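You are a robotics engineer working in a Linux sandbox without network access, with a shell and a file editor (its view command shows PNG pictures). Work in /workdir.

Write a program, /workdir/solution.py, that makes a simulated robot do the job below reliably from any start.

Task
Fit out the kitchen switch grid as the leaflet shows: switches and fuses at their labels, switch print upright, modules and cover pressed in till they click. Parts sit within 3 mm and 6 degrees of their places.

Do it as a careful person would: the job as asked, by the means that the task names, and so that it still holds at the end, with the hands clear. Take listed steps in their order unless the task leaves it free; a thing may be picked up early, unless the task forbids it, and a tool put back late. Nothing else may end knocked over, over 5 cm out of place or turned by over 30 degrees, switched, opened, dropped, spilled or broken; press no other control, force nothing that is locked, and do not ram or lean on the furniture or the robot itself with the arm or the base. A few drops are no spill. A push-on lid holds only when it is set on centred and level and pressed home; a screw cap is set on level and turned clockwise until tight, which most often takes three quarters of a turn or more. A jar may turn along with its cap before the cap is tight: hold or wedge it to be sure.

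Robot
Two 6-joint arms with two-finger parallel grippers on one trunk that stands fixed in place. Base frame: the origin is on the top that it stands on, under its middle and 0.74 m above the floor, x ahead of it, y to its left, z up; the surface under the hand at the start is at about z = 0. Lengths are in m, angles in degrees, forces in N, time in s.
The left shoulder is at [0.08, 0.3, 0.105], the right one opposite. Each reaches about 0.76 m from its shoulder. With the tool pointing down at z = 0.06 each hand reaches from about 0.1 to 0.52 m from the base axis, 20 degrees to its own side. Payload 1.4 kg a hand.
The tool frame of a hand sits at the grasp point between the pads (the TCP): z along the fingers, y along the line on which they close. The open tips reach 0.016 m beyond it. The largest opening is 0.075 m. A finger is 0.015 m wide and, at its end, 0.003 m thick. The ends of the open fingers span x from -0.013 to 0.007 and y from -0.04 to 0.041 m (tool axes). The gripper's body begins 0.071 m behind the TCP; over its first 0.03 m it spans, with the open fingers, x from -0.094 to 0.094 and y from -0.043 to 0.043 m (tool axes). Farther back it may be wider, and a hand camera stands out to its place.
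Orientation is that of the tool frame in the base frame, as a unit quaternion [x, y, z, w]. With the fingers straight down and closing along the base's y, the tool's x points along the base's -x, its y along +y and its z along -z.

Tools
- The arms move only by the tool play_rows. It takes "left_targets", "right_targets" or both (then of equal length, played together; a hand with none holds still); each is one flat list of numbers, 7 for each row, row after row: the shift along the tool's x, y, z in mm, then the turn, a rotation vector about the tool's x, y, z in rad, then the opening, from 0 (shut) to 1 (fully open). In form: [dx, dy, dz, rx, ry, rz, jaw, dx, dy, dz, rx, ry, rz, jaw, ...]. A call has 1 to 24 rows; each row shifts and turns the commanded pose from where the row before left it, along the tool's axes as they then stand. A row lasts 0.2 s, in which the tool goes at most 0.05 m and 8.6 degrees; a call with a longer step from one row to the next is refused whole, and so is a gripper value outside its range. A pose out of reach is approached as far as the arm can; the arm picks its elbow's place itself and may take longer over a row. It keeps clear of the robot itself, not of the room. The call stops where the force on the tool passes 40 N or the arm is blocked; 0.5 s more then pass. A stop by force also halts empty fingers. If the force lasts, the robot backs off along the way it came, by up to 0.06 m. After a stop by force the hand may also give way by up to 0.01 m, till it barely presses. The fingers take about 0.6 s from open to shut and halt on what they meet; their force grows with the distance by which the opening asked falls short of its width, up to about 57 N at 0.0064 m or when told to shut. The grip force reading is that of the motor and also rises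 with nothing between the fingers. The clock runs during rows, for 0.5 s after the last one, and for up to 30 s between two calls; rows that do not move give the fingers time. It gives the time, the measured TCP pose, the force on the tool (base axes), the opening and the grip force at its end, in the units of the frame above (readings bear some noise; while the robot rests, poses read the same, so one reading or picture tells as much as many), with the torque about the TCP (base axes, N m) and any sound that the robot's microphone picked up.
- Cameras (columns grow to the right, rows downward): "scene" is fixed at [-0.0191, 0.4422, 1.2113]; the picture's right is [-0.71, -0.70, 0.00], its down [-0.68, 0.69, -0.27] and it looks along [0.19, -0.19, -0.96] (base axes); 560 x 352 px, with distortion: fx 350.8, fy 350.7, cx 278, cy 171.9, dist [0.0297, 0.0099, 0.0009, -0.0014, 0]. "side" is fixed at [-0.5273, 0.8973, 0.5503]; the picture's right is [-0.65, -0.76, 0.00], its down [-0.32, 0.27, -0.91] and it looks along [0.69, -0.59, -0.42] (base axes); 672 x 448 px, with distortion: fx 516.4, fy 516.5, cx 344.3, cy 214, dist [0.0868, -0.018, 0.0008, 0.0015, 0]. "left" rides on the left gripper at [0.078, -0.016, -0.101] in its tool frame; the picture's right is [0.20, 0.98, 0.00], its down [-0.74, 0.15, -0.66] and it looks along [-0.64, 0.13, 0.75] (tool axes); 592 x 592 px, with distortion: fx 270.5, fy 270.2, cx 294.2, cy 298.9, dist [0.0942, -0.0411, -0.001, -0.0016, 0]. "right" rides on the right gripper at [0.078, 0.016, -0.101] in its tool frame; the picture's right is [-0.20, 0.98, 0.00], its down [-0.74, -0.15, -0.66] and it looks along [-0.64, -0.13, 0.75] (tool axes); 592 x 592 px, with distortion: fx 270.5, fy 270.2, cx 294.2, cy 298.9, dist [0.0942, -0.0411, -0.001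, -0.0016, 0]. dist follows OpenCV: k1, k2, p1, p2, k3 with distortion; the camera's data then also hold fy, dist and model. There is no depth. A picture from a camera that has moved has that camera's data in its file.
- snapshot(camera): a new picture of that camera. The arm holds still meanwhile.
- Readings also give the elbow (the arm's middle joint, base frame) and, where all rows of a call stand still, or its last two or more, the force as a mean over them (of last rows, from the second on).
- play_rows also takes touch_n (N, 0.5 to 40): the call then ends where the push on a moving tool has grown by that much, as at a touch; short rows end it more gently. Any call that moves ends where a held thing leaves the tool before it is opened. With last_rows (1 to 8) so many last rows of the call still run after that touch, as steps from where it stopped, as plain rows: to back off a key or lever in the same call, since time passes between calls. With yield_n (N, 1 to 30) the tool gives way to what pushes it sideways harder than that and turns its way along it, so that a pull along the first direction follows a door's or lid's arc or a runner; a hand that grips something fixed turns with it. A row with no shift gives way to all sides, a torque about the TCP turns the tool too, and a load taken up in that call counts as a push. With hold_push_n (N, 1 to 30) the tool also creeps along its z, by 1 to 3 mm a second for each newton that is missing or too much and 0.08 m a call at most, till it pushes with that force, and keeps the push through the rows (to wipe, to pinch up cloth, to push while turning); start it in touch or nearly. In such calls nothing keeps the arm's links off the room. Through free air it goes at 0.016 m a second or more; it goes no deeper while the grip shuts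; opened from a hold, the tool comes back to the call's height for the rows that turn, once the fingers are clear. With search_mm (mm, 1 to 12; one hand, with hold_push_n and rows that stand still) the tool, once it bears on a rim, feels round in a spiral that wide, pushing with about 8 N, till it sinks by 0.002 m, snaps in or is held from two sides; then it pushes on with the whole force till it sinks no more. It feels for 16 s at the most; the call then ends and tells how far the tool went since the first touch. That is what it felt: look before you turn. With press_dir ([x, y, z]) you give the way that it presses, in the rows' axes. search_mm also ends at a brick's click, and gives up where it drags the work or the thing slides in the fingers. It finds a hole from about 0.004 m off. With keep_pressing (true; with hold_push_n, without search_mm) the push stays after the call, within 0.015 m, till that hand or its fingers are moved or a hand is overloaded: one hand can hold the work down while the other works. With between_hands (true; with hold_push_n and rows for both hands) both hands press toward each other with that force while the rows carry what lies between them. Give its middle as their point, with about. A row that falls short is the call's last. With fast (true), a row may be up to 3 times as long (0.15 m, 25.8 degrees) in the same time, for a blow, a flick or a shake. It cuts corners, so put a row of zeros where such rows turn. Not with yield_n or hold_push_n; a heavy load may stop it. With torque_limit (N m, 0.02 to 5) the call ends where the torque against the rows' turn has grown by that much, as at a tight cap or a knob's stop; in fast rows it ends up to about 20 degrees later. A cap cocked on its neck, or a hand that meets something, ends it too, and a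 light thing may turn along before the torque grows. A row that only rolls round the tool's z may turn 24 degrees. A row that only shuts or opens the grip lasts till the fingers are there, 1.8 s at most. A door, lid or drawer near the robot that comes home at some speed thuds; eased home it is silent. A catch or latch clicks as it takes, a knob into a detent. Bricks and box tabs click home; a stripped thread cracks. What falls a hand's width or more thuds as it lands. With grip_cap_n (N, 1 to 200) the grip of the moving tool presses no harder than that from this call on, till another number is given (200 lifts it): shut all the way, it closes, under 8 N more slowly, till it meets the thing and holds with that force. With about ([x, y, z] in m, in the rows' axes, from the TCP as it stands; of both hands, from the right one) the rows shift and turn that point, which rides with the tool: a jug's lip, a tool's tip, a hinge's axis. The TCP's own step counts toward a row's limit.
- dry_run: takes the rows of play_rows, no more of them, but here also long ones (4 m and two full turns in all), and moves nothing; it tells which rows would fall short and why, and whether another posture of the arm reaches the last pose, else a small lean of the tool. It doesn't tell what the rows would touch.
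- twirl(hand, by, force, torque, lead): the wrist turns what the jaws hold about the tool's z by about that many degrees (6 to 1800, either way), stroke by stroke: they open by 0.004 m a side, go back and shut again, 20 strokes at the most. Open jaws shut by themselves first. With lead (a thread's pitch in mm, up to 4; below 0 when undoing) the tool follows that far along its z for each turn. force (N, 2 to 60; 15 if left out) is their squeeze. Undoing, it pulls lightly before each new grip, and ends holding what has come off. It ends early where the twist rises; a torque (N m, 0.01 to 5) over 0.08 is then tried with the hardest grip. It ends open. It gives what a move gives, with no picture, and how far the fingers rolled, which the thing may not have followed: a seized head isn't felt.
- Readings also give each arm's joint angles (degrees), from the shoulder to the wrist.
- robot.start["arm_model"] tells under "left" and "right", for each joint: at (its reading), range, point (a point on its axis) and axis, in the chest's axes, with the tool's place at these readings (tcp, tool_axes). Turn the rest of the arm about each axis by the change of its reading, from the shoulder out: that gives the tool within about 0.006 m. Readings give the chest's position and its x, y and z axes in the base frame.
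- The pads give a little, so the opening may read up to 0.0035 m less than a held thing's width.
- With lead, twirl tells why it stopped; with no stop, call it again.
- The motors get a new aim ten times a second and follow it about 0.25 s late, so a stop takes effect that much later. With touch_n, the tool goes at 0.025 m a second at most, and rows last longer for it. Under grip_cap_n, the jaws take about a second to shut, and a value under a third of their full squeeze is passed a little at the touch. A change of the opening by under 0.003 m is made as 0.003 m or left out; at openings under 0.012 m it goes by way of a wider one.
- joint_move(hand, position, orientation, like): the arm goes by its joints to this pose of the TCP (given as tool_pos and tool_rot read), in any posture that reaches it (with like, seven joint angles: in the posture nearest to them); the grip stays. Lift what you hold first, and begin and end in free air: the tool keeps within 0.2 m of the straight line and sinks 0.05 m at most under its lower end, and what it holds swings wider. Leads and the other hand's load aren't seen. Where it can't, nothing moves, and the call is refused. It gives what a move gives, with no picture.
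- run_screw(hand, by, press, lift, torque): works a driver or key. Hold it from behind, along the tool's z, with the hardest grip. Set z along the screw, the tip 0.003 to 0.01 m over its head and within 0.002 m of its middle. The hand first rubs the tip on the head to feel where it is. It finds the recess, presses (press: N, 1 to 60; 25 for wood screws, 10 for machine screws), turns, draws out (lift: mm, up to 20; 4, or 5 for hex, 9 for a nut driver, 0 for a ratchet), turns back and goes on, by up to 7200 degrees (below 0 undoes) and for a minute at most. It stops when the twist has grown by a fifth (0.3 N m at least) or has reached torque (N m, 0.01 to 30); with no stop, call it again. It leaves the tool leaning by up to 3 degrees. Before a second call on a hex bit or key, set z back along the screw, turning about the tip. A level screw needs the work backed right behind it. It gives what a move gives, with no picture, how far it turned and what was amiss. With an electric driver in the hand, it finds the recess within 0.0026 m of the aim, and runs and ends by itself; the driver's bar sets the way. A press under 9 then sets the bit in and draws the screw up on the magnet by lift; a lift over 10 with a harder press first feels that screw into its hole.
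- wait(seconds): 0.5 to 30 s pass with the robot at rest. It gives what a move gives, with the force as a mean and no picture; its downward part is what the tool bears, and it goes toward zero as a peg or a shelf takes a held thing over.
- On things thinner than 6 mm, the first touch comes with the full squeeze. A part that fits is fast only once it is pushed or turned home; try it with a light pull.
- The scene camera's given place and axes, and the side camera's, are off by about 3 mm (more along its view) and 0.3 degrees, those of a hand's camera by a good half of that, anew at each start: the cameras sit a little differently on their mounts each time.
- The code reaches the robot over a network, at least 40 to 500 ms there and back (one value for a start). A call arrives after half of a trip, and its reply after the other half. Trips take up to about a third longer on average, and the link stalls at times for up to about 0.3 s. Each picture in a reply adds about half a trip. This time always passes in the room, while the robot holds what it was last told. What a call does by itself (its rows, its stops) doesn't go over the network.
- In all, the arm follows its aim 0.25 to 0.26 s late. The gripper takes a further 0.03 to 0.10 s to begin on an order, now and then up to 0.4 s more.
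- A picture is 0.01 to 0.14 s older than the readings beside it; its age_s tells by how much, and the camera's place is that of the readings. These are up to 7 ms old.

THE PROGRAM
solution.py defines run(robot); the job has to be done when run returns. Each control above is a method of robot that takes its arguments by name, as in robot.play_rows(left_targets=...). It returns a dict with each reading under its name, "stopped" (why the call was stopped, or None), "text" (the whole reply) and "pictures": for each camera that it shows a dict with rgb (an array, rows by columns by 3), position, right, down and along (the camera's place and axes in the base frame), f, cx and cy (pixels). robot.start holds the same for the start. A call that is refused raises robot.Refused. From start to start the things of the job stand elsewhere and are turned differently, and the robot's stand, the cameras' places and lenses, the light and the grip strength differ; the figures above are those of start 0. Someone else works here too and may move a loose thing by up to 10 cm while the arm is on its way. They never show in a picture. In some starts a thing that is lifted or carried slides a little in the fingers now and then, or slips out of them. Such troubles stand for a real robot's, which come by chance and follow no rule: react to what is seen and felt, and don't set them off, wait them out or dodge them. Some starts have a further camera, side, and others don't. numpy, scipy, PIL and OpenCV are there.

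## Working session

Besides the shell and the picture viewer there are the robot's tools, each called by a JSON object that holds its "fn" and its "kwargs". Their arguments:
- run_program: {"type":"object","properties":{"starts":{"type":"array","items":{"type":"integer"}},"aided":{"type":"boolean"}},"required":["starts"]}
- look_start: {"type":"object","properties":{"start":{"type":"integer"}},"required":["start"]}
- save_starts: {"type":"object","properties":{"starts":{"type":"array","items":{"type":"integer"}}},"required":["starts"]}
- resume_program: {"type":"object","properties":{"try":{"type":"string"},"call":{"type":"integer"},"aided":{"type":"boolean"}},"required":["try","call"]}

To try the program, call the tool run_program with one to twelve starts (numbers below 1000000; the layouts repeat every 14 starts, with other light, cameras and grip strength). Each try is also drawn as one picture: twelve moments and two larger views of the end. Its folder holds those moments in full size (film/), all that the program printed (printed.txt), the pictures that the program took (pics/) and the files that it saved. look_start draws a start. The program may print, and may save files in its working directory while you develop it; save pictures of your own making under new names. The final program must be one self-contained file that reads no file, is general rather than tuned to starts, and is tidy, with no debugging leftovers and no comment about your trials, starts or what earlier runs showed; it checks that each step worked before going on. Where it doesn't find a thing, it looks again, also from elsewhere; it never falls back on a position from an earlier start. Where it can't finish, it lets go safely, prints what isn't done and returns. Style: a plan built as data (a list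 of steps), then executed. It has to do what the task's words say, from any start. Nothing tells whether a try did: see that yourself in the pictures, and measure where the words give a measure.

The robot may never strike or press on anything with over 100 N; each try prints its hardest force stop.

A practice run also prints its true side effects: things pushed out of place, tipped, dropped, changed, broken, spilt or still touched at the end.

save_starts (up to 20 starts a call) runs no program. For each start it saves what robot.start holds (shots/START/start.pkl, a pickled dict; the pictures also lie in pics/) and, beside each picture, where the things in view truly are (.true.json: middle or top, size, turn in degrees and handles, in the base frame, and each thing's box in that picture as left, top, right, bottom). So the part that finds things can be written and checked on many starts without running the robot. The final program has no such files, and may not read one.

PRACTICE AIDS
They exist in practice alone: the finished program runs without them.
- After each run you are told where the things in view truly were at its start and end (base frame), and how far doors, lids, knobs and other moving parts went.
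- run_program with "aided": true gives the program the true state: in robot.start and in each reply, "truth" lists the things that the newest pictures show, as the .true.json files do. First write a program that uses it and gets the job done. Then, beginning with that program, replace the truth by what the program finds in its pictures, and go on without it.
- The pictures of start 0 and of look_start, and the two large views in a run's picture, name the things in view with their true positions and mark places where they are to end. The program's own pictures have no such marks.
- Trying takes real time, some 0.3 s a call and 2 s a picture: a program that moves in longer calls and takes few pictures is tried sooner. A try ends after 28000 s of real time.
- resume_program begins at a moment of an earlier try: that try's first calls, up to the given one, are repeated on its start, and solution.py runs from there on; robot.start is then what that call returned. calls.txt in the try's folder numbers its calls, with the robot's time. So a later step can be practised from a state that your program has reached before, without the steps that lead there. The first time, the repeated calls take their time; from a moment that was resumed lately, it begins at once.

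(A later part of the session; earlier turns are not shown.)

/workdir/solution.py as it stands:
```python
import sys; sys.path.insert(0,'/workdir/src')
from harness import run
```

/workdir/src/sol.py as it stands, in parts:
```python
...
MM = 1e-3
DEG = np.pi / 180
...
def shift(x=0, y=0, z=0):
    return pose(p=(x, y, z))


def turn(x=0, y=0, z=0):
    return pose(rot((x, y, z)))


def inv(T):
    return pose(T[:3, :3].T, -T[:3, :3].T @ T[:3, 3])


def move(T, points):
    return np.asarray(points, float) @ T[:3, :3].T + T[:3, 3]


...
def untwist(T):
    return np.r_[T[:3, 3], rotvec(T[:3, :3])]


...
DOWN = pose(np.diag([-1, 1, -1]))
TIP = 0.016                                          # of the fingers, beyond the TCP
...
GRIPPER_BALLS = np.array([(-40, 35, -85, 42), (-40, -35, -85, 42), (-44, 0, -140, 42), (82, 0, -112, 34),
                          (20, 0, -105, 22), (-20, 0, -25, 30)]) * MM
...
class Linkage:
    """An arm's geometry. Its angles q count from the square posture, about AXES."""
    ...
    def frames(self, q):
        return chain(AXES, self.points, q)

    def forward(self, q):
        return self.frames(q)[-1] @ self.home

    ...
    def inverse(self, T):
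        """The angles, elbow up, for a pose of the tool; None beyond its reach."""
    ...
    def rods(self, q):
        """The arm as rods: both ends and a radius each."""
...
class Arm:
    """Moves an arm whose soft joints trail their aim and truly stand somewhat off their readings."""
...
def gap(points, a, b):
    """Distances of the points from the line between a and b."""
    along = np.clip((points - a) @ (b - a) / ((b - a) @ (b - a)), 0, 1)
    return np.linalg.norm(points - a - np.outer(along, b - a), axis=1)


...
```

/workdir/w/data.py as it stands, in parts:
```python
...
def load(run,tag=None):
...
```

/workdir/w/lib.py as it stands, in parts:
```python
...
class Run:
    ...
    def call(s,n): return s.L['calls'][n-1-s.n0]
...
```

```bash
cd /workdir; for r in 011_start0 011_start4; do echo == $r; grep -E "=== step|TROUBLE|STOPPED|REFUSED|Traceback|end t|relay" runs/$r/log.txt | cut -c1-160; done; grep -A14 "=== step 3 " runs/011_start0/log.txt | cut -c1-200; grep -B1 -A30 "=== step 3 " runs/011_start4/log.txt | cut -c1-200
```

```text
== 011_start0
[0] === step 0 t 0 real 0
[16] === step 1 t 40.9 real 38
[44] === step 2 t 85.3 real 86
[80] === step 3 t 145.2 real 154
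[132] === step 4 t 219.2 real 241
[167] === step 5 t 274.1 real 301
[192] === step 6 t 314.1 real 347
[220] === step 7 t 356.4 real 392
[252] === step 8 t 409.9 real 452
[306] === step 9 t 480.2 real 539
[337] === step 10 t 530.1 real 598
[365] === step 11 t 580.3 real 655
[385] relay 0.9561 left -20 [0.16 0.02 0.  ] 135.0
[388] TROUBLE the arm fell short
[393] relay 2.16 left -30 [0.16 0.02 0.  ] 90.0
[395] TROUBLE the place to set it down is taken
[399] relay 2.1494 left -30 [0.2  0.02 0.  ] 135.0
[405] TROUBLE the arm fell short
[410] relay 3.7523 left -40 [0.16 0.02 0.  ] 135.0
[412] TROUBLE the place to set it down is taken
[416] end t 709.7 real 772 cpu 55
== 011_start4
[0] === step 0 t 0 real 0
[16] === step 1 t 37.4 real 35
[48] === step 2 t 79.8 real 83
[101] === step 3 t 138.7 real 157
[164] === step 4 t 216.2 real 253
[189] === step 5 t 256.6 real 298
[220] === step 6 t 296.6 real 344
[247] === step 7 t 333.5 real 385
[280] === step 8 t 387.7 real 448
[285] TROUBLE the fuse module is no longer where it was
[319] === step 9 t 454.9 real 521
[356] === step 10 t 515.7 real 590
[359] relay 0.3688 right 0 [ 0.4  -0.15  0.  ] 90.0
[408] === step 11 t 607.9 real 688
[447] TROUBLE the fuse module is out of reach
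[453] TROUBLE the fuse module is out of reach
[488] TROUBLE the fuse module is not to be seen
[519] TROUBLE the fuse module is not to be seen
[522] end t 851.0 real 911 cpu 74
[80] === step 3 t 145.2 real 154
[80] recognise 50 hood switch grey [0.13 0.48 0.03] [0.72, 0.69, 0.72] [0.58, 0.58, 0.29]
[80] recognise 50 hood switch grey [0.07 0.39 0.03] [0.31, 0.31, 0.31] [0.34, 0.16, 0.17]
[80] recognise 50 hood switch grey [0.3  0.55 0.03] [0.45, 0.44, 0.43] [0.19, 0.15, 0.17]
[80] recognise 50 hood switch grey [0.36 0.52 0.03] [0.31, 0.26, 0.3] [0.24, 0.25, 0.18]
[80] recognise 50 hood switch grey [0.42 0.57 0.03] [0.24, 0.25, 0.25] [0.21, 0.21, 0.14]
[80] recognise 50 hood switch grey [0.37 0.59 0.03] [0.19, 0.21, 0.18] [0.15]
[80] recognise 47 hood switch grey [0.22 0.01 0.03] [0.32, 0.36, 0.36] [0.25, 0.33, 0.26]
[80] recognise 47 hood switch grey [0.13 0.31 0.03] [0.39, 0.37, 0.41] [0.23, 0.09, 0.08]
[80] recognise 47 hood switch grey [0.19 0.13 0.03] [0.51, 0.5, 0.51] [0.28, 0.35, 0.31]
[80] recognise 47 hood switch grey [0.15 0.08 0.03] [0.43, 0.42, 0.44] [0.46, 0.29, 0.31]
[80] recognise 47 hood switch grey [0.09 0.09 0.03] [0.36, 0.36, 0.37] [0.27, 0.26, 0.27]
[80] recognise 47 hood switch grey [0.08 0.22 0.03] [0.38, 0.41, 0.3] [0.11, 0.13, 0.12]
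[83] recognise 83 hood switch grey [ 0.05 -0.18  0.03] [0.3, 0.31, 0.25] [0.2, 0.21, 0.16]
[83] recognise 83 hood switch grey [0.23 0.06 0.03] [0.41, 0.37, 0.35] [0.42, 0.42, 0.26]
[101] errors [-0.2  -0.16  0.46  2.57  0.49 -1.88  0.    0.02  0.12  0.14  0.08  0.    4.79  4.66  0.31 -0.42 -0.54  0.   -0.62  0.32 -0.11 -0.04  0.11  0.01] grid [ 253.93 -193.     44.57] -89.9
[101] === step 3 t 138.7 real 157
[101] recognise 50 hood switch grey [ 0.1  -0.05  0.03] [0.78, 0.76, 0.74] [0.43, 0.43, 0.18]
[101] recognise 50 hood switch grey [0.32 0.02 0.03] [0.23, 0.21, 0.23] [0.23, 0.21, 0.23]
[101] recognise 50 hood switch grey [0.43 0.01 0.03] [0.29, 0.29, 0.29] [0.2, 0.18, 0.18]
[101] recognise 50 hood switch grey [0.37 0.01 0.03] [0.3, 0.37, 0.31] [0.19, 0.16, 0.18]
[101] recognise 20 hood switch grey [0.26 0.13 0.03] [0.81, 0.76, 0.77] [0.41, 0.41, 0.41]
[101] recognise 20 hood switch grey [0.33 0.02 0.03] [0.49, 0.5, 0.44] [0.18, 0.15, 0.14]
[101] recognise 20 hood switch grey [0.34 0.18 0.03] [0.43, 0.43, 0.42] [0.15, 0.13, 0.21]
[101] recognise 20 hood switch grey [0.44 0.02 0.03] [0.53, 0.47, 0.46] [0.14, 0.14, 0.14]
[103] recognise 103 hood switch grey [0.26 0.13 0.03] [0.92, 0.8, 0.79] [0.33, 0.32, 0.28]
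[103] recognise 103 hood switch grey [0.34 0.19 0.03] [0.42, 0.41, 0.4] [0.13, 0.11, 0.1]
[103] recognise 103 hood switch grey [0.33 0.03 0.03] [0.3, 0.3, 0.28] [0.13, 0.09, 0.07]
[103] recognise 103 hood switch grey [0.45 0.18 0.03] [0.21, 0.21, 0.21] [0.12, 0.12, 0.08]
[103] recognise 16 hood switch grey [ 0.09 -0.22  0.03] [0.48, 0.39, 0.48] [0.14, 0.21, 0.11]
[103] recognise 16 hood switch grey [ 0.22 -0.35  0.03] [0.18, 0.18, 0.21] [0.38]
[103] recognise 16 hood switch grey [ 0.27 -0.4   0.03] [0.26, 0.26, 0.25] [0.39, 0.38, 0.38]
[103] recognise 16 hood switch grey [ 0.11 -0.41  0.03] [0.36, 0.33, 0.3] [0.28, 0.28, 0.27]
[103] recognise 16 hood switch grey [ 0.09 -0.44  0.03] [0.38, 0.32, 0.3] [0.28, 0.26, 0.26]
[103] recognise 16 hood switch grey [ 0.15 -0.34  0.03] [0.24, 0.18, 0.25] [0.22, 0.19]
[103] recognise 14 hood switch grey [ 0.26 -0.39  0.03] [0.5, 0.49, 0.5] [0.26, 0.24, 0.2]
[103] recognise 14 hood switch grey [ 0.19 -0.39  0.03] [0.37, 0.38, 0.38] [0.21, 0.21, 0.19]
[103] recognise 14 hood switch grey [ 0.21 -0.34  0.03] [0.42, 0.45, 0.44] [0.21, 0.23, 0.2]
[103] recognise 14 hood switch grey [ 0.5  -0.04  0.03] [0.38, 0.37, 0.28] [0.2, 0.24, 0.21]
[103] recognise 11 hood switch grey [0.45 0.17 0.03] [0.35, 0.35, 0.3] [0.1, 0.1, 0.1]
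[103] recognise 11 hood switch grey [0.44 0.   0.03] [0.38, 0.36, 0.36] [0.16, 0.18, 0.14]
[103] recognise 11 hood switch grey [ 0.1  -0.22  0.03] [0.31, 0.41, 0.36] [0.19, 0.12, 0.19]
[103] recognise 11 hood switch grey [ 0.07 -0.22  0.03] [0.45, 0.45, 0.49] [0.12, 0.13, 0.16]
[103] recognise 11 hood switch grey [0.45 0.09 0.03] [0.31, 0.3, 0.3] [0.05, 0.1, 0.05]
[103] recognise 11 hood switch grey [0.39 0.01 0.03] [0.34, 0.31, 0.34] [0.18, 0.18, 0.11]
[103] recognise 9 hood switch grey [ 0.1  -0.04  0.03] [0.43, 0.45, 0.44] [0.5, 0.5, 0.22]
[103] recognise 9 hood switch grey [ 0.25 -0.09  0.03] [0.16, 0.25, 0.28] [0.18, 0.26]
```

View /workdir/runs/011_start0/film.png

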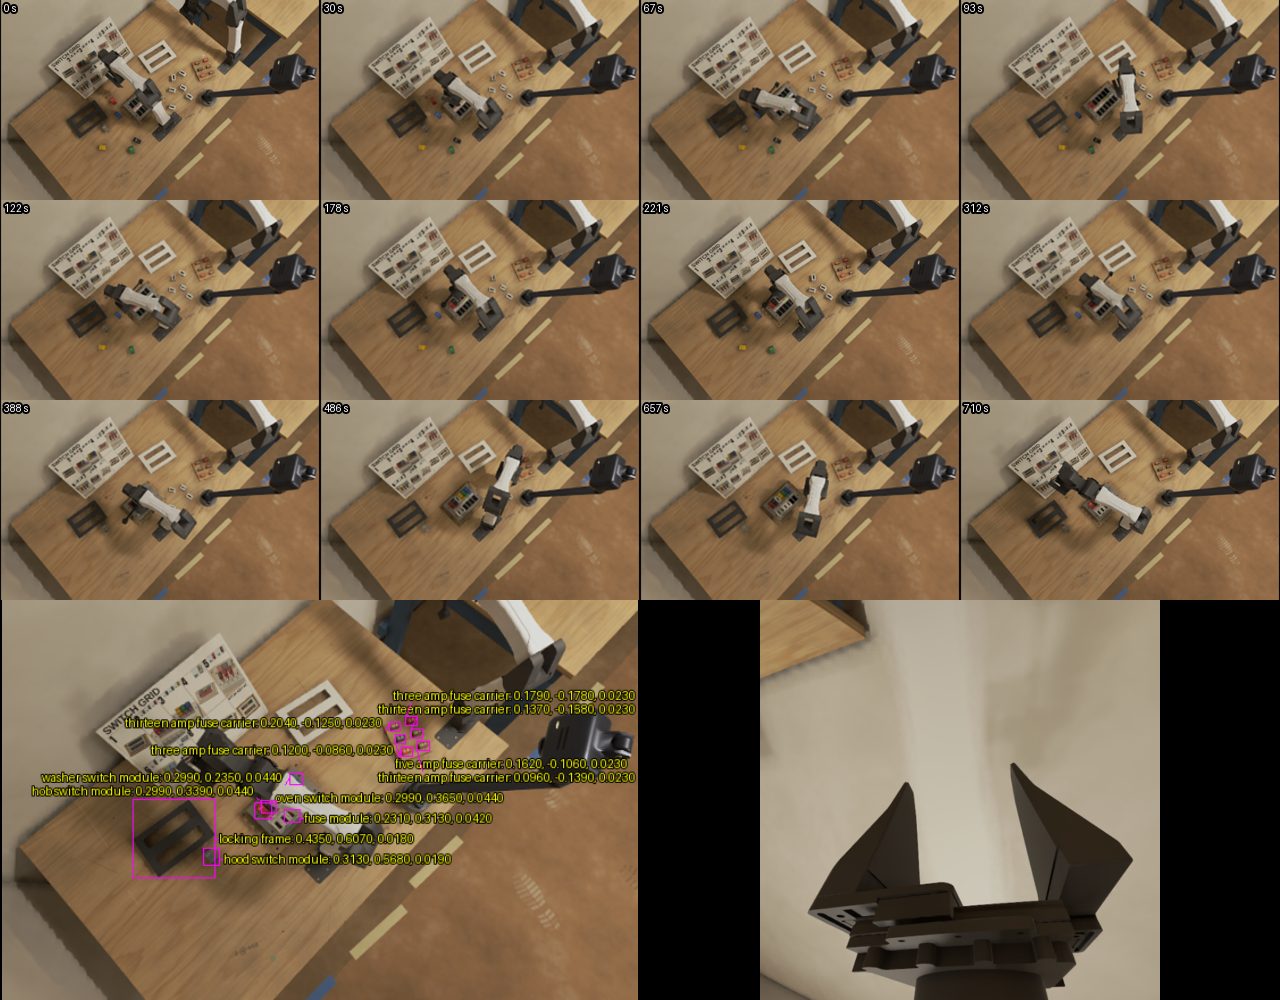

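```bash
cd /workdir && cat w/lib.py w/ov.py; ls runs/011_start0 | head -40; ls runs/011_start0/pics | wc -l; ls runs/011_start0/pics | head -8
```

```text
import sys,pickle,glob,json; sys.path.insert(0,'/workdir/src')
from sol import *
import sol
np.set_printoptions(precision=2,suppress=True,linewidth=200)
U=(MM,MM,MM,DEG,DEG,DEG)
class Run:
    def __init__(s,n):
        s.dir=glob.glob(f'/workdir/runs/{n:03d}_*')[0]; s.L=L=pickle.load(open(s.dir+'/log.pkl','rb')); s.n0=L.get('n0',0)
        s.F=dict(zip([i for i,c in enumerate(L['calls'],s.n0+1) if c[0]=='snapshot'][::-1],sorted([f for f in glob.glob(s.dir+'/pics/*.png') if '/000_' not in f],key=lambda f:int(f.split('/')[-1].split('_')[0]))[::-1]))
    def call(s,n): return s.L['calls'][n-1-s.n0]
    def tracks(s,n): return [t for t in s.L['tracks'] if t['n']==n]
    def view(s,n,T=None):
        c=s.call(n); cam=c[1]['camera']; p=dict(c[2]['pictures'][cam]); p['rgb']=cv2.imread(s.F[n])[...,::-1].copy()
        tr=s.tracks(n); v=View(p,T if T is not None else tr[-1]['cam'] if tr else None); v.n=n; v.hand=cam
        if cam!='scene':
            v.mount=[t['mount'] for t in s.L['tracks'] if t.get('hand')==cam][-1]
            v.opening=next(s.call(k)[2][cam+'_opening'] for k in range(n,0,-1) if cam+'_opening' in s.call(k)[2])
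            v.blockers=draw_fingers(v.opening).placed(inv(v.mount))
        return v
def overlay(v,items,half=45,sc=5,at=None):
    """items: (shape,T); crop about the first item"""
    c=v.pixels(move(items[0][1],middle(items[0][0]))[None])[0] if at is None else np.array(at)
    M=np.array([[sc,0,-(c[0]-half)*sc],[0,sc,-(c[1]-half)*sc]],float)
    im=cv2.warpAffine((255*(v.rgb[...,::-1]/255)**.8).astype(np.uint8),M,(int(2*half*sc),)*2,flags=cv2.INTER_CUBIC)
    for (sh,T),col in zip(items,[(0,255,0),(255,0,255),(255,255,0)]*9):
        for u in v.pixels(move(T,sh.points[v.shown(sh,T)]))@M[:,:2].T+M[:,2]: cv2.circle(im,tuple(int(round(a)) for a in u),1,col,-1)
    im=im[::-1,::-1].copy(); cv2.putText(im,str(v.n),(3,16),0,.6,(0,255,255),1); return im
def sheet(ims,cols,f='/workdir/w/a.png'):
    ims=ims+[ims[0]*0]*(-len(ims)%cols); cv2.imwrite(f,np.vstack([np.hstack(ims[k:k+cols]) for k in range(0,len(ims),cols)]))
import sys,pickle,glob,cv2,numpy as np
# ov.py run n1,n2,... [cols] [scale] [crop x0,y0,x1,y1] [raw]
run=glob.glob(f'/workdir/runs/{int(sys.argv[1]):03d}_*')[0]; L=pickle.load(open(run+'/log.pkl','rb'))
ns=[int(x) for x in sys.argv[2].split(',')]; cols=int(sys.argv[3]) if len(sys.argv)>3 else 3; sc=float(sys.argv[4]) if len(sys.argv)>4 else 1.2
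x0,y0,x1,y1=map(int,sys.argv[5].split(',')) if len(sys.argv)>5 else (0,0,592,400)
ims=[]
F=dict(zip([i for i,c in enumerate(L['calls'],L.get('n0',0)+1) if c[0]=='snapshot'][::-1],sorted([f for f in glob.glob(run+'/pics/*.png') if '/000_' not in f],key=lambda f:int(f.split('/')[-1].split('_')[0]))[::-1]))
for n in ns:
    f=F[n]; im=cv2.imread(f); im=(255*(im/255)**.8).astype(np.uint8); im=cv2.resize(im,None,fx=sc,fy=sc,interpolation=cv2.INTER_CUBIC)
    if 'raw' not in sys.argv:
      for t,c in zip([t for t in L['tracks'] if t['n']==n],[(0,255,0),(255,0,255),(255,255,0),(0,128,255)]*9):
        for u,v in (t['uv']+.5)*sc-.5: cv2.circle(im,(int(round(u)),int(round(v))),1 if sc>2.4 else 0,c,-1)
    im=im[int(y0*sc):int(y1*sc),int(x0*sc):int(x1*sc)]
    if 'scene' not in f: im=im[::-1,::-1]
    o=np.zeros((int(y1*sc)-int(y0*sc),int(x1*sc)-int(x0*sc),3),np.uint8); o[:im.shape[0],:im.shape[1]]=im
    cv2.putText(o,str(n),(3,16),0,.6,(0,255,255),1); ims.append(o)
ims+=[ims[0]*0]*(-len(ims)%cols)
cv2.imwrite('/workdir/w/a.png',np.vstack([np.hstack(ims[k:k+cols]) for k in range(0,len(ims),cols)]))
calls.txt
ck00_0.pkl
ck01_16.pkl
ck02_44.pkl
ck03_80.pkl
ck04_132.pkl
ck05_167.pkl
ck06_192.pkl
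ck07_220.pkl
ck08_252.pkl
ck09_306.pkl
ck10_337.pkl
ck11_365.pkl
film
film.png
log.pkl
log.txt
pics
printed.txt
solution.py
204
000_left.json
000_left.png
000_right.json
000_right.png
000_scene.json
000_scene.png
000_side.json
000_side.png
```

```bash
cd /workdir && grep -A75 "=== step 3 " runs/011_start0/log.txt | grep -v recognise | cut -c1-160 | head -30; sed -i "s#run=glob.glob(f'/workdir/runs/{int(sys.argv\[1\]):03d}_\*')\[0\]#a=(sys.argv[1]+':*').split(':'); run=glob.glob(f'/workdir/runs/{int(a[0]):03d}_start{a[1]}')[0]#" w/ov.py; sed -i "s#def __init__(s,n):#def __init__(s,n,st='*'):#; s#runs/{n:03d}_\*#runs/{n:03d}_start{st}#" w/lib.py; python w/ov.py 11:4 20,103,50,9 2 1.1 0,0,592,520 raw
```

```text
[80] === step 3 t 145.2 real 154
[87]   measure part 87 0.47 [-0.26 -0.29  0.85  0.13 -0.01  0.06] ('at', array([226.06,  -9.39,   2.54]), np.float64(-75.3))
[87] hood switch [ 0.23 -0.01  0.  ] -75.2535 ('left', np.float64(0.00010131593115758619), 0)
[89]   measure part 89 0.47 [ 1.32  0.39 -0.94  0.04  0.15 -0.08] ('at', array([226.45, -10.37,   2.06]), np.float64(-75.4))
[89] pick 0.0044 0.2192
[93] opening 0.033 [ 0.8 -1.2  3.1] [-0.43  0.   -0.67 -0.   -0.14 -0.  ]
[95] in hand 0.43 [ 0.47  0.14 -0.79  0.55 -0.45 -0.45] 0.033
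[97] in hand 0.44 [ 0.35 -0.08 -0.37  0.34  0.02 -0.22] 0.033
[97]   measure grid 97 0.61 [ 0.1   0.31  0.13 -0.38 -0.02 -0.14] 
[97] miss [-1.7   1.23 18.53  0.31  0.01  0.39]
[106] in hand 0.44 [-0.07 -0.06 -0.32  0.94 -1.86 -0.19] 0.033
[106]   measure grid 106 0.61 [-0.37  0.01  0.08 -0.28  0.01  0.05] 
[106] miss [ 1.38 -1.38 -1.2  -1.01 -1.85  0.13]
[113] in hand 0.45 [ 0.75 -0.02  0.87 -0.6   4.68  0.93] 0.033
[113]   measure grid 113 0.62 [-0.28  0.21  0.   -0.17 -0.02 -0.02] 
[113] miss [-2.47  0.11 -1.48  0.53  4.71 -0.92]
[119] in hand 0.45 [-0.17 -0.   -0.1  -0.27 -1.93  0.43] 0.033
[119]   measure grid 119 0.6 [-0.14 -0.21  0.04 -0.13  0.08 -0.01] 
[119] miss [ 0.7  -0.3   0.54  0.43 -1.98 -0.38]
[121] in hand 0.42 [ 0.08  0.03 -0.29  0.11 -0.71  0.09] 0.033
[121]   measure grid 121 0.61 [-0.1  -0.04  0.07 -0.13  0.07 -0.01] 
[121] miss [ 0.38 -0.32 -0.26 -0.3  -0.66 -0.16]
[122]     [-0.1  -0.66  7.94 -0.43 -0.09 -0.02] [0.3 0.1 1.2] 
[123]     [-0.28 -0.72  1.09 -0.41 -0.01  0.04] [ 0.1 -0.1  4.1] 
[124]     press 10 [301.11 312.37  64.88] [ 1.3  0.8 13.4] 
[125]     press 15 [300.97 311.88  64.68] [ 1.9  1.4 18.5] 
[126]     press 20 [300.15 311.71  63.87] [ 2.   0.7 23.1] 
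[127]     press 25 [298.48 311.67  60.98] [ 2.4 -0.5 25.8] 
[128]     press 30 [298.35 311.38  60.79] [ 1.1  0.7 30. ] 
[129]     [-0.11 -0.75  1.5  -0.15  0.27 -0.04] [2.1 1.5 1.9] False
```

View /workdir/w/a.png

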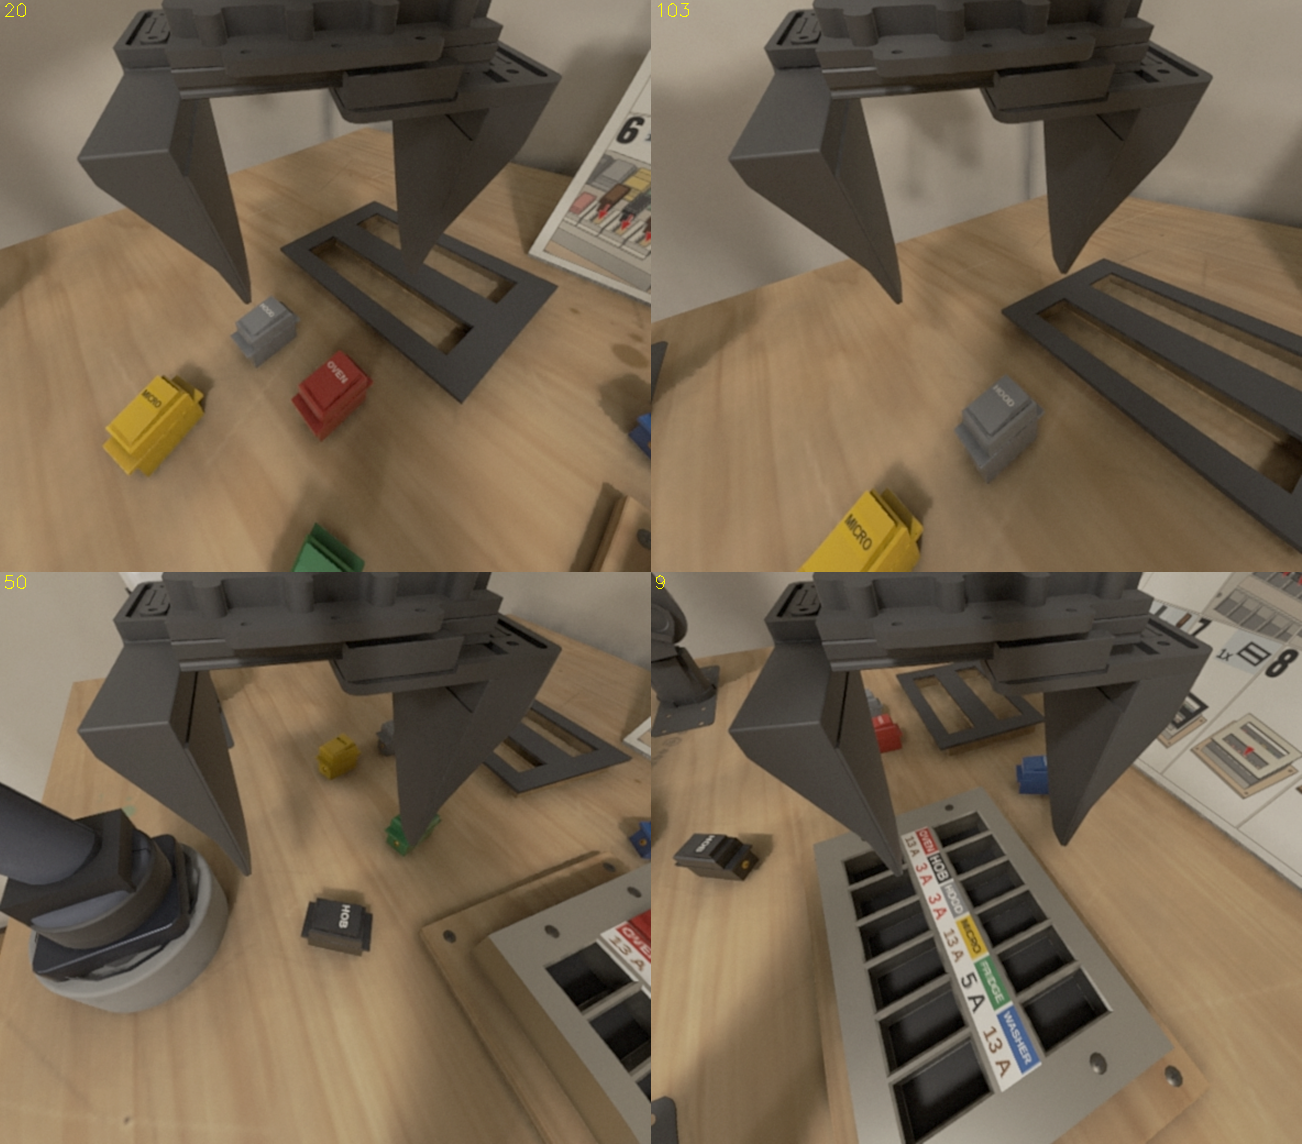

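```bash
cd /workdir/w && grep -A200 "=== step 11 " ../runs/011_start0/log.txt | grep -v recognise | cut -c1-150 | head -24; python - <<'E'
from lib import *
r=Run(11,0)
for n in (387,388,404,405):
    c=r.call(n); print(n,c[0],len(c[1].get('left_targets',[]))//7,c[2]['left_tool_pos'],c[2]['left_joint angles']); print('   ',[l for l in c[2]['text'].split('\n') if 'reach' in l or 'short' in l])
E
grep -A200 "=== step 10 " ../runs/011_start4/log.txt | grep -v recognise | cut -c1-150 | grep -vE "press|miss|in hand|measure grid" | head -40
```

```text
[365] === step 11 t 580.3 real 655
[385]   measure part 385 0.64 [-0.09 -0.08 -0.02  0.2  -0.48  0.  ] ('at', array([122.38, 199.69,   0.82]), np.float64(-62.8))
[385] fuse module [0.12 0.2  0.  ] -62.7864 None
[385] relay 0.9561 left -20 [0.16 0.02 0.  ] 135.0
[388] TROUBLE the arm fell short
[393]   measure part 393 0.62 [-0.1  -0.05  0.05  0.24 -0.47 -0.03] ('at', array([122.83, 200.47,   1.03]), np.float64(-62.7))
[393] fuse module [0.12 0.2  0.  ] -62.6903 None
[393] relay 2.16 left -30 [0.16 0.02 0.  ] 90.0
[395] TROUBLE the place to set it down is taken
[399]   measure part 399 0.66 [-0.08 -0.08 -0.    0.08 -0.44 -0.03] ('at', array([122.78, 199.87,   0.51]), np.float64(-62.7))
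[399] fuse module [0.12 0.2  0.  ] -62.7233 None
[399] relay 2.1494 left -30 [0.2  0.02 0.  ] 135.0
[403]   measure part 403 0.6 [-0.47  1.66  0.52  0.22 -0.57 -0.03] ('at', array([123.86, 200.97,   0.85]), np.float64(-62.8))
[403] pick 0.0019 1.0134
[405] TROUBLE the arm fell short
[410]   measure part 410 0.65 [-0.07 -0.06  0.    0.1  -0.39  0.02] ('at', array([122.17, 200.37,   0.7 ]), np.float64(-62.8))
[410] fuse module [0.12 0.2  0.  ] -62.8048 None
[410] relay 3.7523 left -40 [0.16 0.02 0.  ] 135.0
[412] TROUBLE the place to set it down is taken
[416] end t 709.7 real 772 cpu 55
[356] === step 10 t 515.7 real 590
[359]   measure part 359 0.53 [-0.18  0.07  0.09 -0.13 -0.59 -0.03] ('at', array([  97.66, -428.29,    1.48]), np.float64(-63.7))
[359] fuse module [ 0.1  -0.43  0.  ] -63.6584 None
[359] relay 0.3688 right 0 [ 0.4  -0.15  0.  ] 90.0
[365]   measure part 365 0.47 [ 0.44 -0.85 -1.18 -0.16  0.25  0.16] ('at', array([  97.16, -429.06,    0.47]), np.float64(-63.5))
[365] pick 0.0031 0.2962
[369] opening 0.0227 [-1.1  0.5  2.8] [ 0.36  0.    0.53 -0.    0.02  0.  ]
[378] set down [ 0.29  2.39 -1.    0.24  0.01 -0.12] [-3.3 -1.2  4.1]
[383]   measure part 383 0.59 [ 0.26  0.06  0.03 -0.14  0.36 -0.15] ('at', array([ 396.43, -151.02,    1.02]), np.float64(-89.8))
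[383] fuse module [ 0.4  -0.15  0.  ] -89.8108 ('right', np.float64(0.16695807179414235), 0)
[385]   measure part 385 0.56 [ 0.03 -0.43  0.19  0.03  0.71 -0.19] ('at', array([ 396.  , -151.09,    1.14]), np.float64(-90.0))
[385] pick 0.0015 0.6901
[391] opening 0.033 [-1.5 -0.8  0.4] [-0.2  -0.    0.66  0.   -0.12 -0.  ]
[400]     [-0.35  0.56 10.23 -0.02  0.05 -0.03] [-0.3  1.6  4.8] 
[401]     [-0.37 -0.03  5.95 -0.11  0.14 -0.03] [-0.8  1.5  7. ] 
[405]     [-0.08 -0.44 -0.53 -0.17  0.15  0.03] [-1.2  0.8  1.7] True
[408] seated 0.63 [-0.03 -0.03 -0.15 -0.2  -0.21  0.03]
[408] errors [-0.06 -0.14  0.79  2.72  0.43 -2.38  0.    0.08  0.06  0.16  0.37  0.    6.16  5.9   0.05 -0.01 -1.01  0.   -0.59 -0.17 -0.04 -0.19  0.1
[408] === step 11 t 607.9 real 688
[447]   measure part 447 0.51 [-2.43  0.03  0.91 -0.11 -0.1  -0.14] ('at', array([ 132.38, -343.9 ,    0.77]), np.float64(-78.7))
[447] fuse module [ 0.13 -0.34  0.  ] -78.7119 None
[447] TROUBLE the fuse module is out of reach
[453]   measure part 453 0.53 [-1.47  0.06  0.66 -0.05 -0.18  1.53] ('at', array([ 132.48, -344.15,    0.69]), np.float64(-78.8))
[453] fuse module [ 0.13 -0.34  0.  ] -78.7721 None
[453] TROUBLE the fuse module is out of reach
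[488] TROUBLE the fuse module is not to be seenTraceback (most recent call last):
  File "<stdin>", line 4, in <module>
KeyError: 'left_tool_pos'
```

```bash
cd /workdir/w && python - <<'E'
from lib import *
r=Run(11,0)
for n in (388,404,405):
    c=r.call(n); print(n,c[0],len(c[1].get('left_targets',[]))//7,c[2].get('left_tool_pos'),c[2].get('left_joint angles')); print('   ',[l for l in c[2]['text'].split('\n') if 'reach' in l or 'short' in l])
print(r.call(388)[2]['text'])
for st in (0,4):
    s=Run(11,st).L['start']
    for h in ('left','right'):
        m=s['arm_model'][h]; print(st,h,np.array(m['point'])[0],s['chest position'])
print(m['range'])
L=Linkage(s,'right'); print(L.low/DEG,L.high/DEG,L.points,L.home[:3,3])
E
python ov.py 11:4 447,453 2 1.1 0,0,592,592 raw
```

```text
388 play_rows 23 [0.119, 0.2086, 0.0969] [19.1, -19.2, 0.0, 133.6, 82.1, 77.1, 44.3]
    ["left hand out of reach, approached as far as the arm can: row 21 (row 21: the arm would meet the robot's body; short by 0.009 m and 1.0 degrees)"]
404 play_rows 3 [0.1295, 0.1984, 0.0735] [106.0, -12.8, 0.0, 141.0, 74.7, 113.9, -43.3]
    []
405 play_rows 3 [0.1295, 0.1984, 0.0735] [106.0, -12.8, 0.0, 141.0, 74.7, 113.9, -43.3]
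    ["left hand out of reach, approached as far as the arm can: row 1 (row 1: the arm would meet the robot's body; short by 0.009 m and 0.0 degrees)"]
t: 649.2
left_tool_pos: [0.119, 0.2086, 0.0969]
left_tool_rot: [-0.23, 0.956, -0.019, -0.179]
left_contact_force: [0.2, 0.3, 0.6]
left_wrist_torque: [0.03, 0.0, -0.02]
left_opening: 0.0351
left_finger_force: 0.0
left_joint angles: [19.1, -19.2, 0.0, 133.6, 82.1, 77.1, 44.3]
left_elbow: [-0.0032, 0.322, 0.354]
left hand out of reach, approached as far as the arm can: row 21 (row 21: the arm would meet the robot's body; short by 0.009 m and 1.0 degrees)
right_tool_pos: [0.4227, -0.3926, 0.299]
right_tool_rot: [0.108, 0.859, -0.063, 0.497]
right_contact_force: [0.5, 0.1, 0.9]
right_wrist_torque: [0.01, 0.0, -0.02]
right_opening: 0.075
right_finger_force: 0.1
right_joint angles: [-14.3, -14.3, 0.0, 95.7, 38.5, 90.1, 0.1]
right_elbow: [0.016, -0.2891, 0.3609]
left joints allow a turn about the tool's z of: [60.0, -40.0]
chest position: [0.0, 0.0001, 0.1051]
chest axes: [[1.0, 0.0, 0.0], [0.0, 1.0, 0.0], [0.0, 0.0, 1.0]]
0 left [ 0.06  0.3  -0.04] [0.0, 0.0001, 0.1051]
0 right [ 0.06 -0.3  -0.04] [0.0, 0.0001, 0.1051]
4 left [ 0.06  0.3  -0.04] [-0.0002, 0.0001, 0.1049]
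4 right [ 0.06 -0.3  -0.04] [-0.0002, 0.0001, 0.1049]
[[-148.0, 173.0], [-88.0, 118.0], [0.0, 0.0], [2.0, 175.0], [-88.0, 88.0], [2.0, 178.0], [-118.0, 118.0]]
[-148.  -88.  -88. -178.  -88. -118.] [173. 118.  85.  -2.  88. 118.] [[ 0.06 -0.3   0.06]
 [ 0.08 -0.3   0.1 ]
 [ 0.08 -0.3   0.37]
 [ 0.32 -0.3   0.43]
 [ 0.36 -0.3   0.35]
 [ 0.32 -0.3   0.32]] [ 0.28 -0.3   0.19]
```

View /workdir/w/a.png

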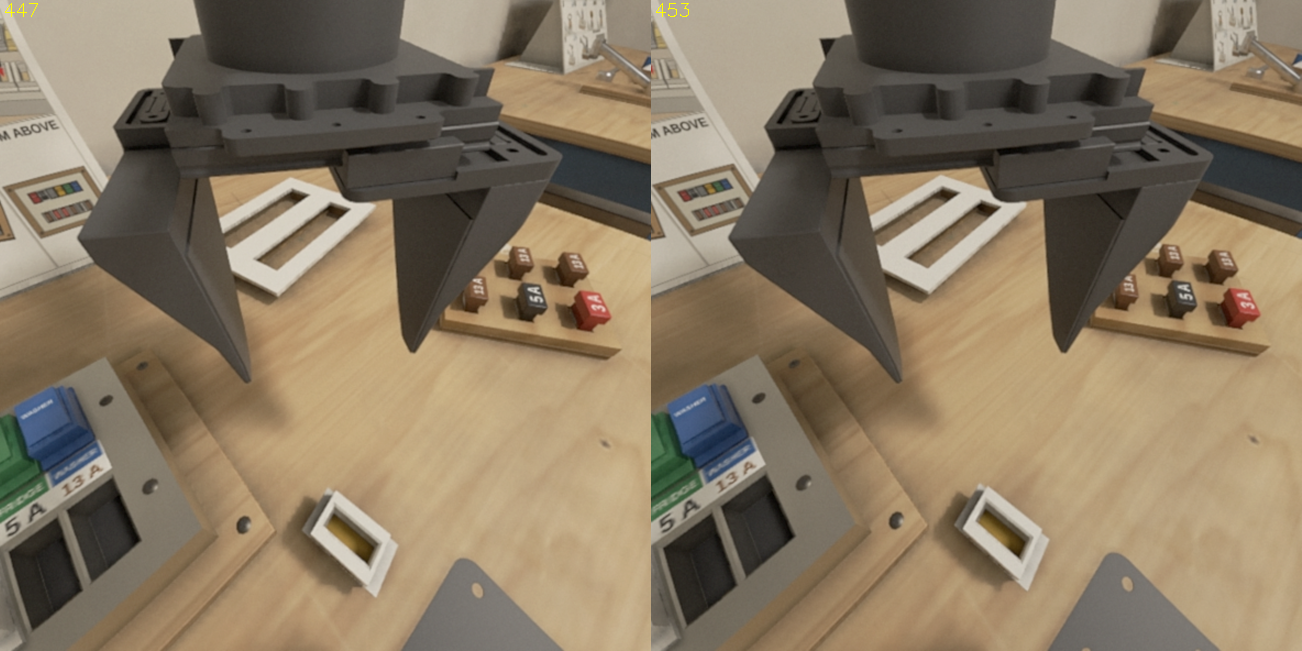

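```bash
cd /workdir && cat > src/exp_dry.py <<'E'
import pickle,numpy as np
from sol import *
def run(robot):
    rnd=np.random.default_rng(1); out=[]
    for hand in ('left','right'):
        arm=Arm(robot,hand); L=arm.links; T0=L.forward(arm.motors)
        n=0
        while n<600:
            r=rnd.uniform(.05,.17); b=rnd.uniform(-100,100)*DEG; z=rnd.choice([.025,.025,.07]); spin=rnd.uniform(-180,180)*DEG; lean=rnd.uniform(-55,55)*DEG
            T=shift(*L.base)@turn(z=b)@shift(r,0,z)@turn(z=spin)@DOWN@turn(y=-lean)@shift(z=-TIP)
            q=L.inverse(T)
            if q is None or (q<L.low+2*DEG).any() or (q>L.high-2*DEG).any(): continue
            n+=1
            qs=np.linspace(arm.motors,q,4); qs[1:3,1:4]=arm.motors[1:4]; qs[2,[0,4,5]]=q[[0,4,5]]
            P=[L.forward(x) for x in qs]
            rows=[np.r_[untwist(inv(a)@c)/(MM,MM,MM,1,1,1),.6] for a,c in zip(P,P[1:])]
            try: t=robot.dry_run(**{hand+'_targets':np.ravel(rows).tolist()})
            except robot.Refused as e: t=dict(text='REFUSED '+str(e))
            out.append((hand,q,T,(r,b,z,spin,lean),{k:v for k,v in t.items() if k!='pictures'}))
    pickle.dump(dict(out=out,start={k:v for k,v in robot.start.items() if k!='pictures'}),open('dry.pkl','wb'))
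E
echo "import sys; sys.path.insert(0,'/workdir/src')
from exp_dry import run" > solution.py
```

```text
(no output)
```

{"fn": "run_program", "kwargs": {"starts": [4]}}

```text
start 4: the program ran to its end; ended at 141 s after 1200 calls; force stops 0; side effects: none; picture: runs/012_start4/film.png
truly, at the start (base frame, m): thirteen amp fuse carrier middle [0.185, -0.646, 0.023], turned -147.0 degrees; three amp fuse carrier middle [0.114, -0.622, 0.023], turned -147.0 degrees; three amp fuse carrier middle [0.223, -0.621, 0.023], turned -147.0 degrees; thirteen amp fuse carrier middle [0.192, -0.572, 0.023], turned -147.0 degrees; five amp fuse carrier middle [0.153, -0.597, 0.023], turned -147.0 degrees; thirteen amp fuse carrier middle [0.146, -0.671, 0.023], turned -147.0 degrees; locking frame middle [0.407, 0.097, 0.018], turned -92.0 degrees; oven switch module middle [0.279, 0.056, 0.019], turned -93.0 degrees; hob switch module middle [0.12, -0.055, 0.019], turned -124.0 degrees; hood switch module middle [0.275, 0.124, 0.019], turned -89.0 degrees; microwave switch module middle [0.194, 0.115, 0.019], turned -74.0 degrees; fridge switch module middle [0.216, 0.0, 0.019], turned -72.0 degrees; washer switch module middle [0.407, -0.089, 0.019], turned -118.0 degrees; fuse module middle [0.143, -0.353, 0.017], turned -79.0 degrees; fuse module middle [0.107, -0.436, 0.017], turned -63.0 degrees; fuse module middle [0.085, -0.496, 0.017], turned -118.0 degrees
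truly, at the end (base frame, m): thirteen amp fuse carrier middle [0.185, -0.646, 0.023], turned -147.0 degrees; three amp fuse carrier middle [0.114, -0.622, 0.023], turned -147.0 degrees; three amp fuse carrier middle [0.223, -0.621, 0.023], turned -147.0 degrees; thirteen amp fuse carrier middle [0.192, -0.572, 0.023], turned -147.0 degrees; five amp fuse carrier middle [0.153, -0.597, 0.023], turned -147.0 degrees; thirteen amp fuse carrier middle [0.146, -0.671, 0.023], turned -147.0 degrees; locking frame middle [0.407, 0.097, 0.018], turned -92.0 degrees; oven switch module middle [0.279, 0.056, 0.019], turned -93.0 degrees; hob switch module middle [0.12, -0.055, 0.019], turned -124.0 degrees; hood switch module middle [0.275, 0.124, 0.019], turned -89.0 degrees; microwave switch module middle [0.194, 0.115, 0.019], turned -74.0 degrees; fridge switch module middle [0.216, 0.0, 0.019], turned -72.0 degrees; washer switch module middle [0.407, -0.089, 0.019], turned -118.0 degrees; fuse module middle [0.143, -0.353, 0.017], turned -79.0 degrees; fuse module middle [0.107, -0.436, 0.017], turned -63.0 degrees; fuse module middle [0.085, -0.496, 0.017], turned -118.0 degrees
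```

```bash
cd /workdir/w && python - <<'E'
from lib import *
import collections,re
D=pickle.load(open('../runs/012_start4/dry.pkl','rb')); out=D['out']
C=collections.Counter(re.sub(r'[-\d.]+','#',o[4]['text']) for o in out)
for k,v in C.most_common(12): print(v,repr(k)[:420])
print(out[0][4])
E
```

```text
369 'every row is in reach'
262 "right hand would fall short: row # (row #: the arm would meet the robot's body; short by # m and # degrees; no clear posture reaches the last pose from here)"
252 "left hand would fall short: row # (row #: the arm would meet the robot's body; short by # m and # degrees; no clear posture reaches the last pose from here)"
102 "right hand would fall short: row # (row #: the arm would meet the robot's body; short by # m and # degrees; no clear posture reaches the last pose from here; it does with the tool turned by [#, #, #] degrees about the base axes)"
99 "left hand would fall short: row # (row #: the arm would meet the robot's body; short by # m and # degrees; no clear posture reaches the last pose from here; it does with the tool turned by [#, #, #] degrees about the base axes)"
44 "left hand would fall short: row #, # (row #: the arm would meet the robot's body; short by # m and # degrees; no clear posture reaches the last pose from here)"
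39 "right hand would fall short: row #, # (row #: the arm would meet the robot's body; short by # m and # degrees; no clear posture reaches the last pose from here)"
10 "left hand would fall short: row #, # (row #: the arm would meet the robot's body; short by # m and # degrees; no clear posture reaches the last pose from here; it does with the tool turned by [#, #, #] degrees about the base axes)"
6 "left hand would fall short: row #, # (row #: the arm would meet the robot's body; short by # m and # degrees; another posture of the arm reaches the last pose)"
6 "right hand would fall short: row # (row #: the arm would meet the robot's body; short by # m and # degrees; another posture of the arm reaches the last pose)"
6 "right hand would fall short: row #, # (row #: the arm would meet the robot's body; short by # m and # degrees; no clear posture reaches the last pose from here; it does with the tool turned by [#, #, #] degrees about the base axes)"
3 "right hand would fall short: row #, # (row #: the arm would meet the robot's body; short by # m and # degrees; another posture of the arm reaches the last pose)"
{'stopped': None, 'text': "left hand would fall short: row 3 (row 3: the arm would meet the robot's body; short by 0.05 m and 1.0 degrees; no clear posture reaches the last pose from here; it does with the tool turned by [-25.0, -16.0, -3.0] degrees about the base axes)", 'left hand would fall short': "row 3 (row 3: the arm would meet the robot's body; short by 0.05 m and 1.0 degrees; no clear posture reaches the last pose from here; it does with the tool turned by [-25.0, -16.0, -3.0] degrees about the base axes)"}
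```

```bash
cd /workdir/w && cat > t30.py <<'E'
from lib import *
from scipy.optimize import minimize
D=pickle.load(open('../runs/012_start4/dry.pkl','rb')); out=D['out']
Ls={h:Linkage(D['start'],h) for h in ('left','right')}
ok=np.array([not('3 (' in o[4]['text'].split('(row')[0]+'(') for o in out]); P=np.array([o[3] for o in out]); Q=np.array([o[1] for o in out])
T=np.array([shift(*-Ls[o[0]].base)@o[2] for o in out])
print(ok.mean())
for lo in np.arange(.05,.17,.02):
    m=(P[:,0]>lo)&(P[:,0]<lo+.02); print(round(lo,2),ok[m&(P[:,2]<.03)].mean().round(2),ok[m&(P[:,2]>.03)].mean().round(2),m.sum())
old=np.array([all((gap(move(o[2],GRIPPER_BALLS[:,:3]),a,b)>GRIPPER_BALLS[:,3]+r).all() for a,b,r in Ls[o[0]].rods(o[1])[:2]) for o in out])
print('old: false ok',(old&~ok).sum(),'false no',(~old&ok).sum())
def clear(x):
    h=x[0]; B=x[1:].reshape(-1,4); c=np.einsum('nij,kj->nki',T[:,:3,:3],B[:,:3])+T[:,None,:3,3]
    d=np.hypot(np.hypot(c[...,0],c[...,1]),np.maximum(c[...,2]-h,0))
    return (d-B[:,3]).min(1)
best=None
for B0 in ([(0,0,0,80),(-40,0,-80,100),(80,0,-100,90)],[(0,25,10,80),(0,-25,10,80),(-40,35,-85,90),(-40,-35,-85,90),(82,0,-112,80),(-44,0,-140,90)]):
    x=np.r_[.1,np.ravel(B0)*MM]; x0=x.copy()
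    for s in (.01,.004,.002):
        x=minimize(lambda x:np.logaddexp(0,-clear(x)*(2*ok-1)/s).sum()+((x-x0)**2).sum()/.05**2,x,method='L-BFGS-B').x
    c=clear(x); print(x[0],(x[1:].reshape(-1,4)/MM).round(),'false ok',((c>0)&~ok).sum(),np.sort(c[~ok])[-5:]/MM,'false no',((c<0)&ok).sum(),np.sort(c[ok])[:5]/MM)
E
python t30.py
```

```text
0.3075
0.05 0.01 0.04 185
0.07 0.05 0.2 181
0.09 0.16 0.3 187
0.11 0.15 0.4 214
0.13 0.45 0.64 223
0.15 0.71 0.7 210
old: false ok 139 false no 70
0.05053196981073518 [[ 81. -35.  28.  49.]
 [-30.  -2. -50. 148.]
 [104.   6. -41.  72.]] false ok 69 [34.82 40.26 43.44 43.93 44.92] false no 68 [-28.33 -22.79 -21.31 -18.92 -17.54]
0.04636477795525321 [[  29.  110.   23.   30.]
 [  13.  -29.  -16.  104.]
 [  39.   40.  -42.   82.]
 [ -40.   -3.  -47.  146.]
 [ 113.    4.  -31.   68.]
 [ -44.   -0. -140.   90.]] false ok 60 [32.22 32.43 39.24 41.71 65.68] false no 63 [-28.02 -24.65 -21.93 -21.77 -21.45]
```

```bash
cd /workdir/w && cat >> t30.py <<'E'
import PIL.Image
im=np.full((900,1350,3),255,np.uint8)
F={'q2':Q[:,1]/DEG,'q3':Q[:,2]/DEG,'q4':Q[:,3]/DEG,'q5':Q[:,4]/DEG,'q6':Q[:,5]/DEG,'q1':Q[:,0]/DEG*np.array([1 if o[0]=='left' else -1 for o in out])}
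fr=[Ls[o[0]].frames(o[1]) for o in out]
kn=np.array([move(f[3],Ls[o[0]].points[3])-Ls[o[0]].base for f,o in zip(fr,out)]); wr=np.array([move(f[6],Ls[o[0]].wrist)-Ls[o[0]].base for f,o in zip(fr,out)])
F['rk']=np.hypot(kn[:,0],kn[:,1]); F['zk']=kn[:,2]; F['rw']=np.hypot(wr[:,0],wr[:,1]); F['zw']=wr[:,2]; F['r']=P[:,0]; F['cl']=clear(x); F['pitch']=Q[:,1:4].sum(1)/DEG
for k,(a,b) in enumerate([('q2','q3'),('rw','r'),('q1','cl'),('q6','cl'),('q5','cl'),('q4','cl')]):
    u=(F[a]-F[a].min())/np.ptp(F[a])*420+15+450*(k%3); v=435-(F[b]-F[b].min())/np.ptp(F[b])*400+450*(k//3)
    for x_,y_,o in zip(u,v,ok): cv2.circle(im,(int(x_),int(y_)),2,(0,160,0) if o else (0,0,255),-1)
    cv2.putText(im,f'{a} {F[a].min():.2f}..{F[a].max():.2f} / {b} {F[b].min():.2f}..{F[b].max():.2f}',(450*(k%3)+5,450*(k//3)+18),0,.55,(0,0,0),1)
cv2.imwrite('a.png',im)
E
python t30.py >/dev/null
```

```text
(no output)
```

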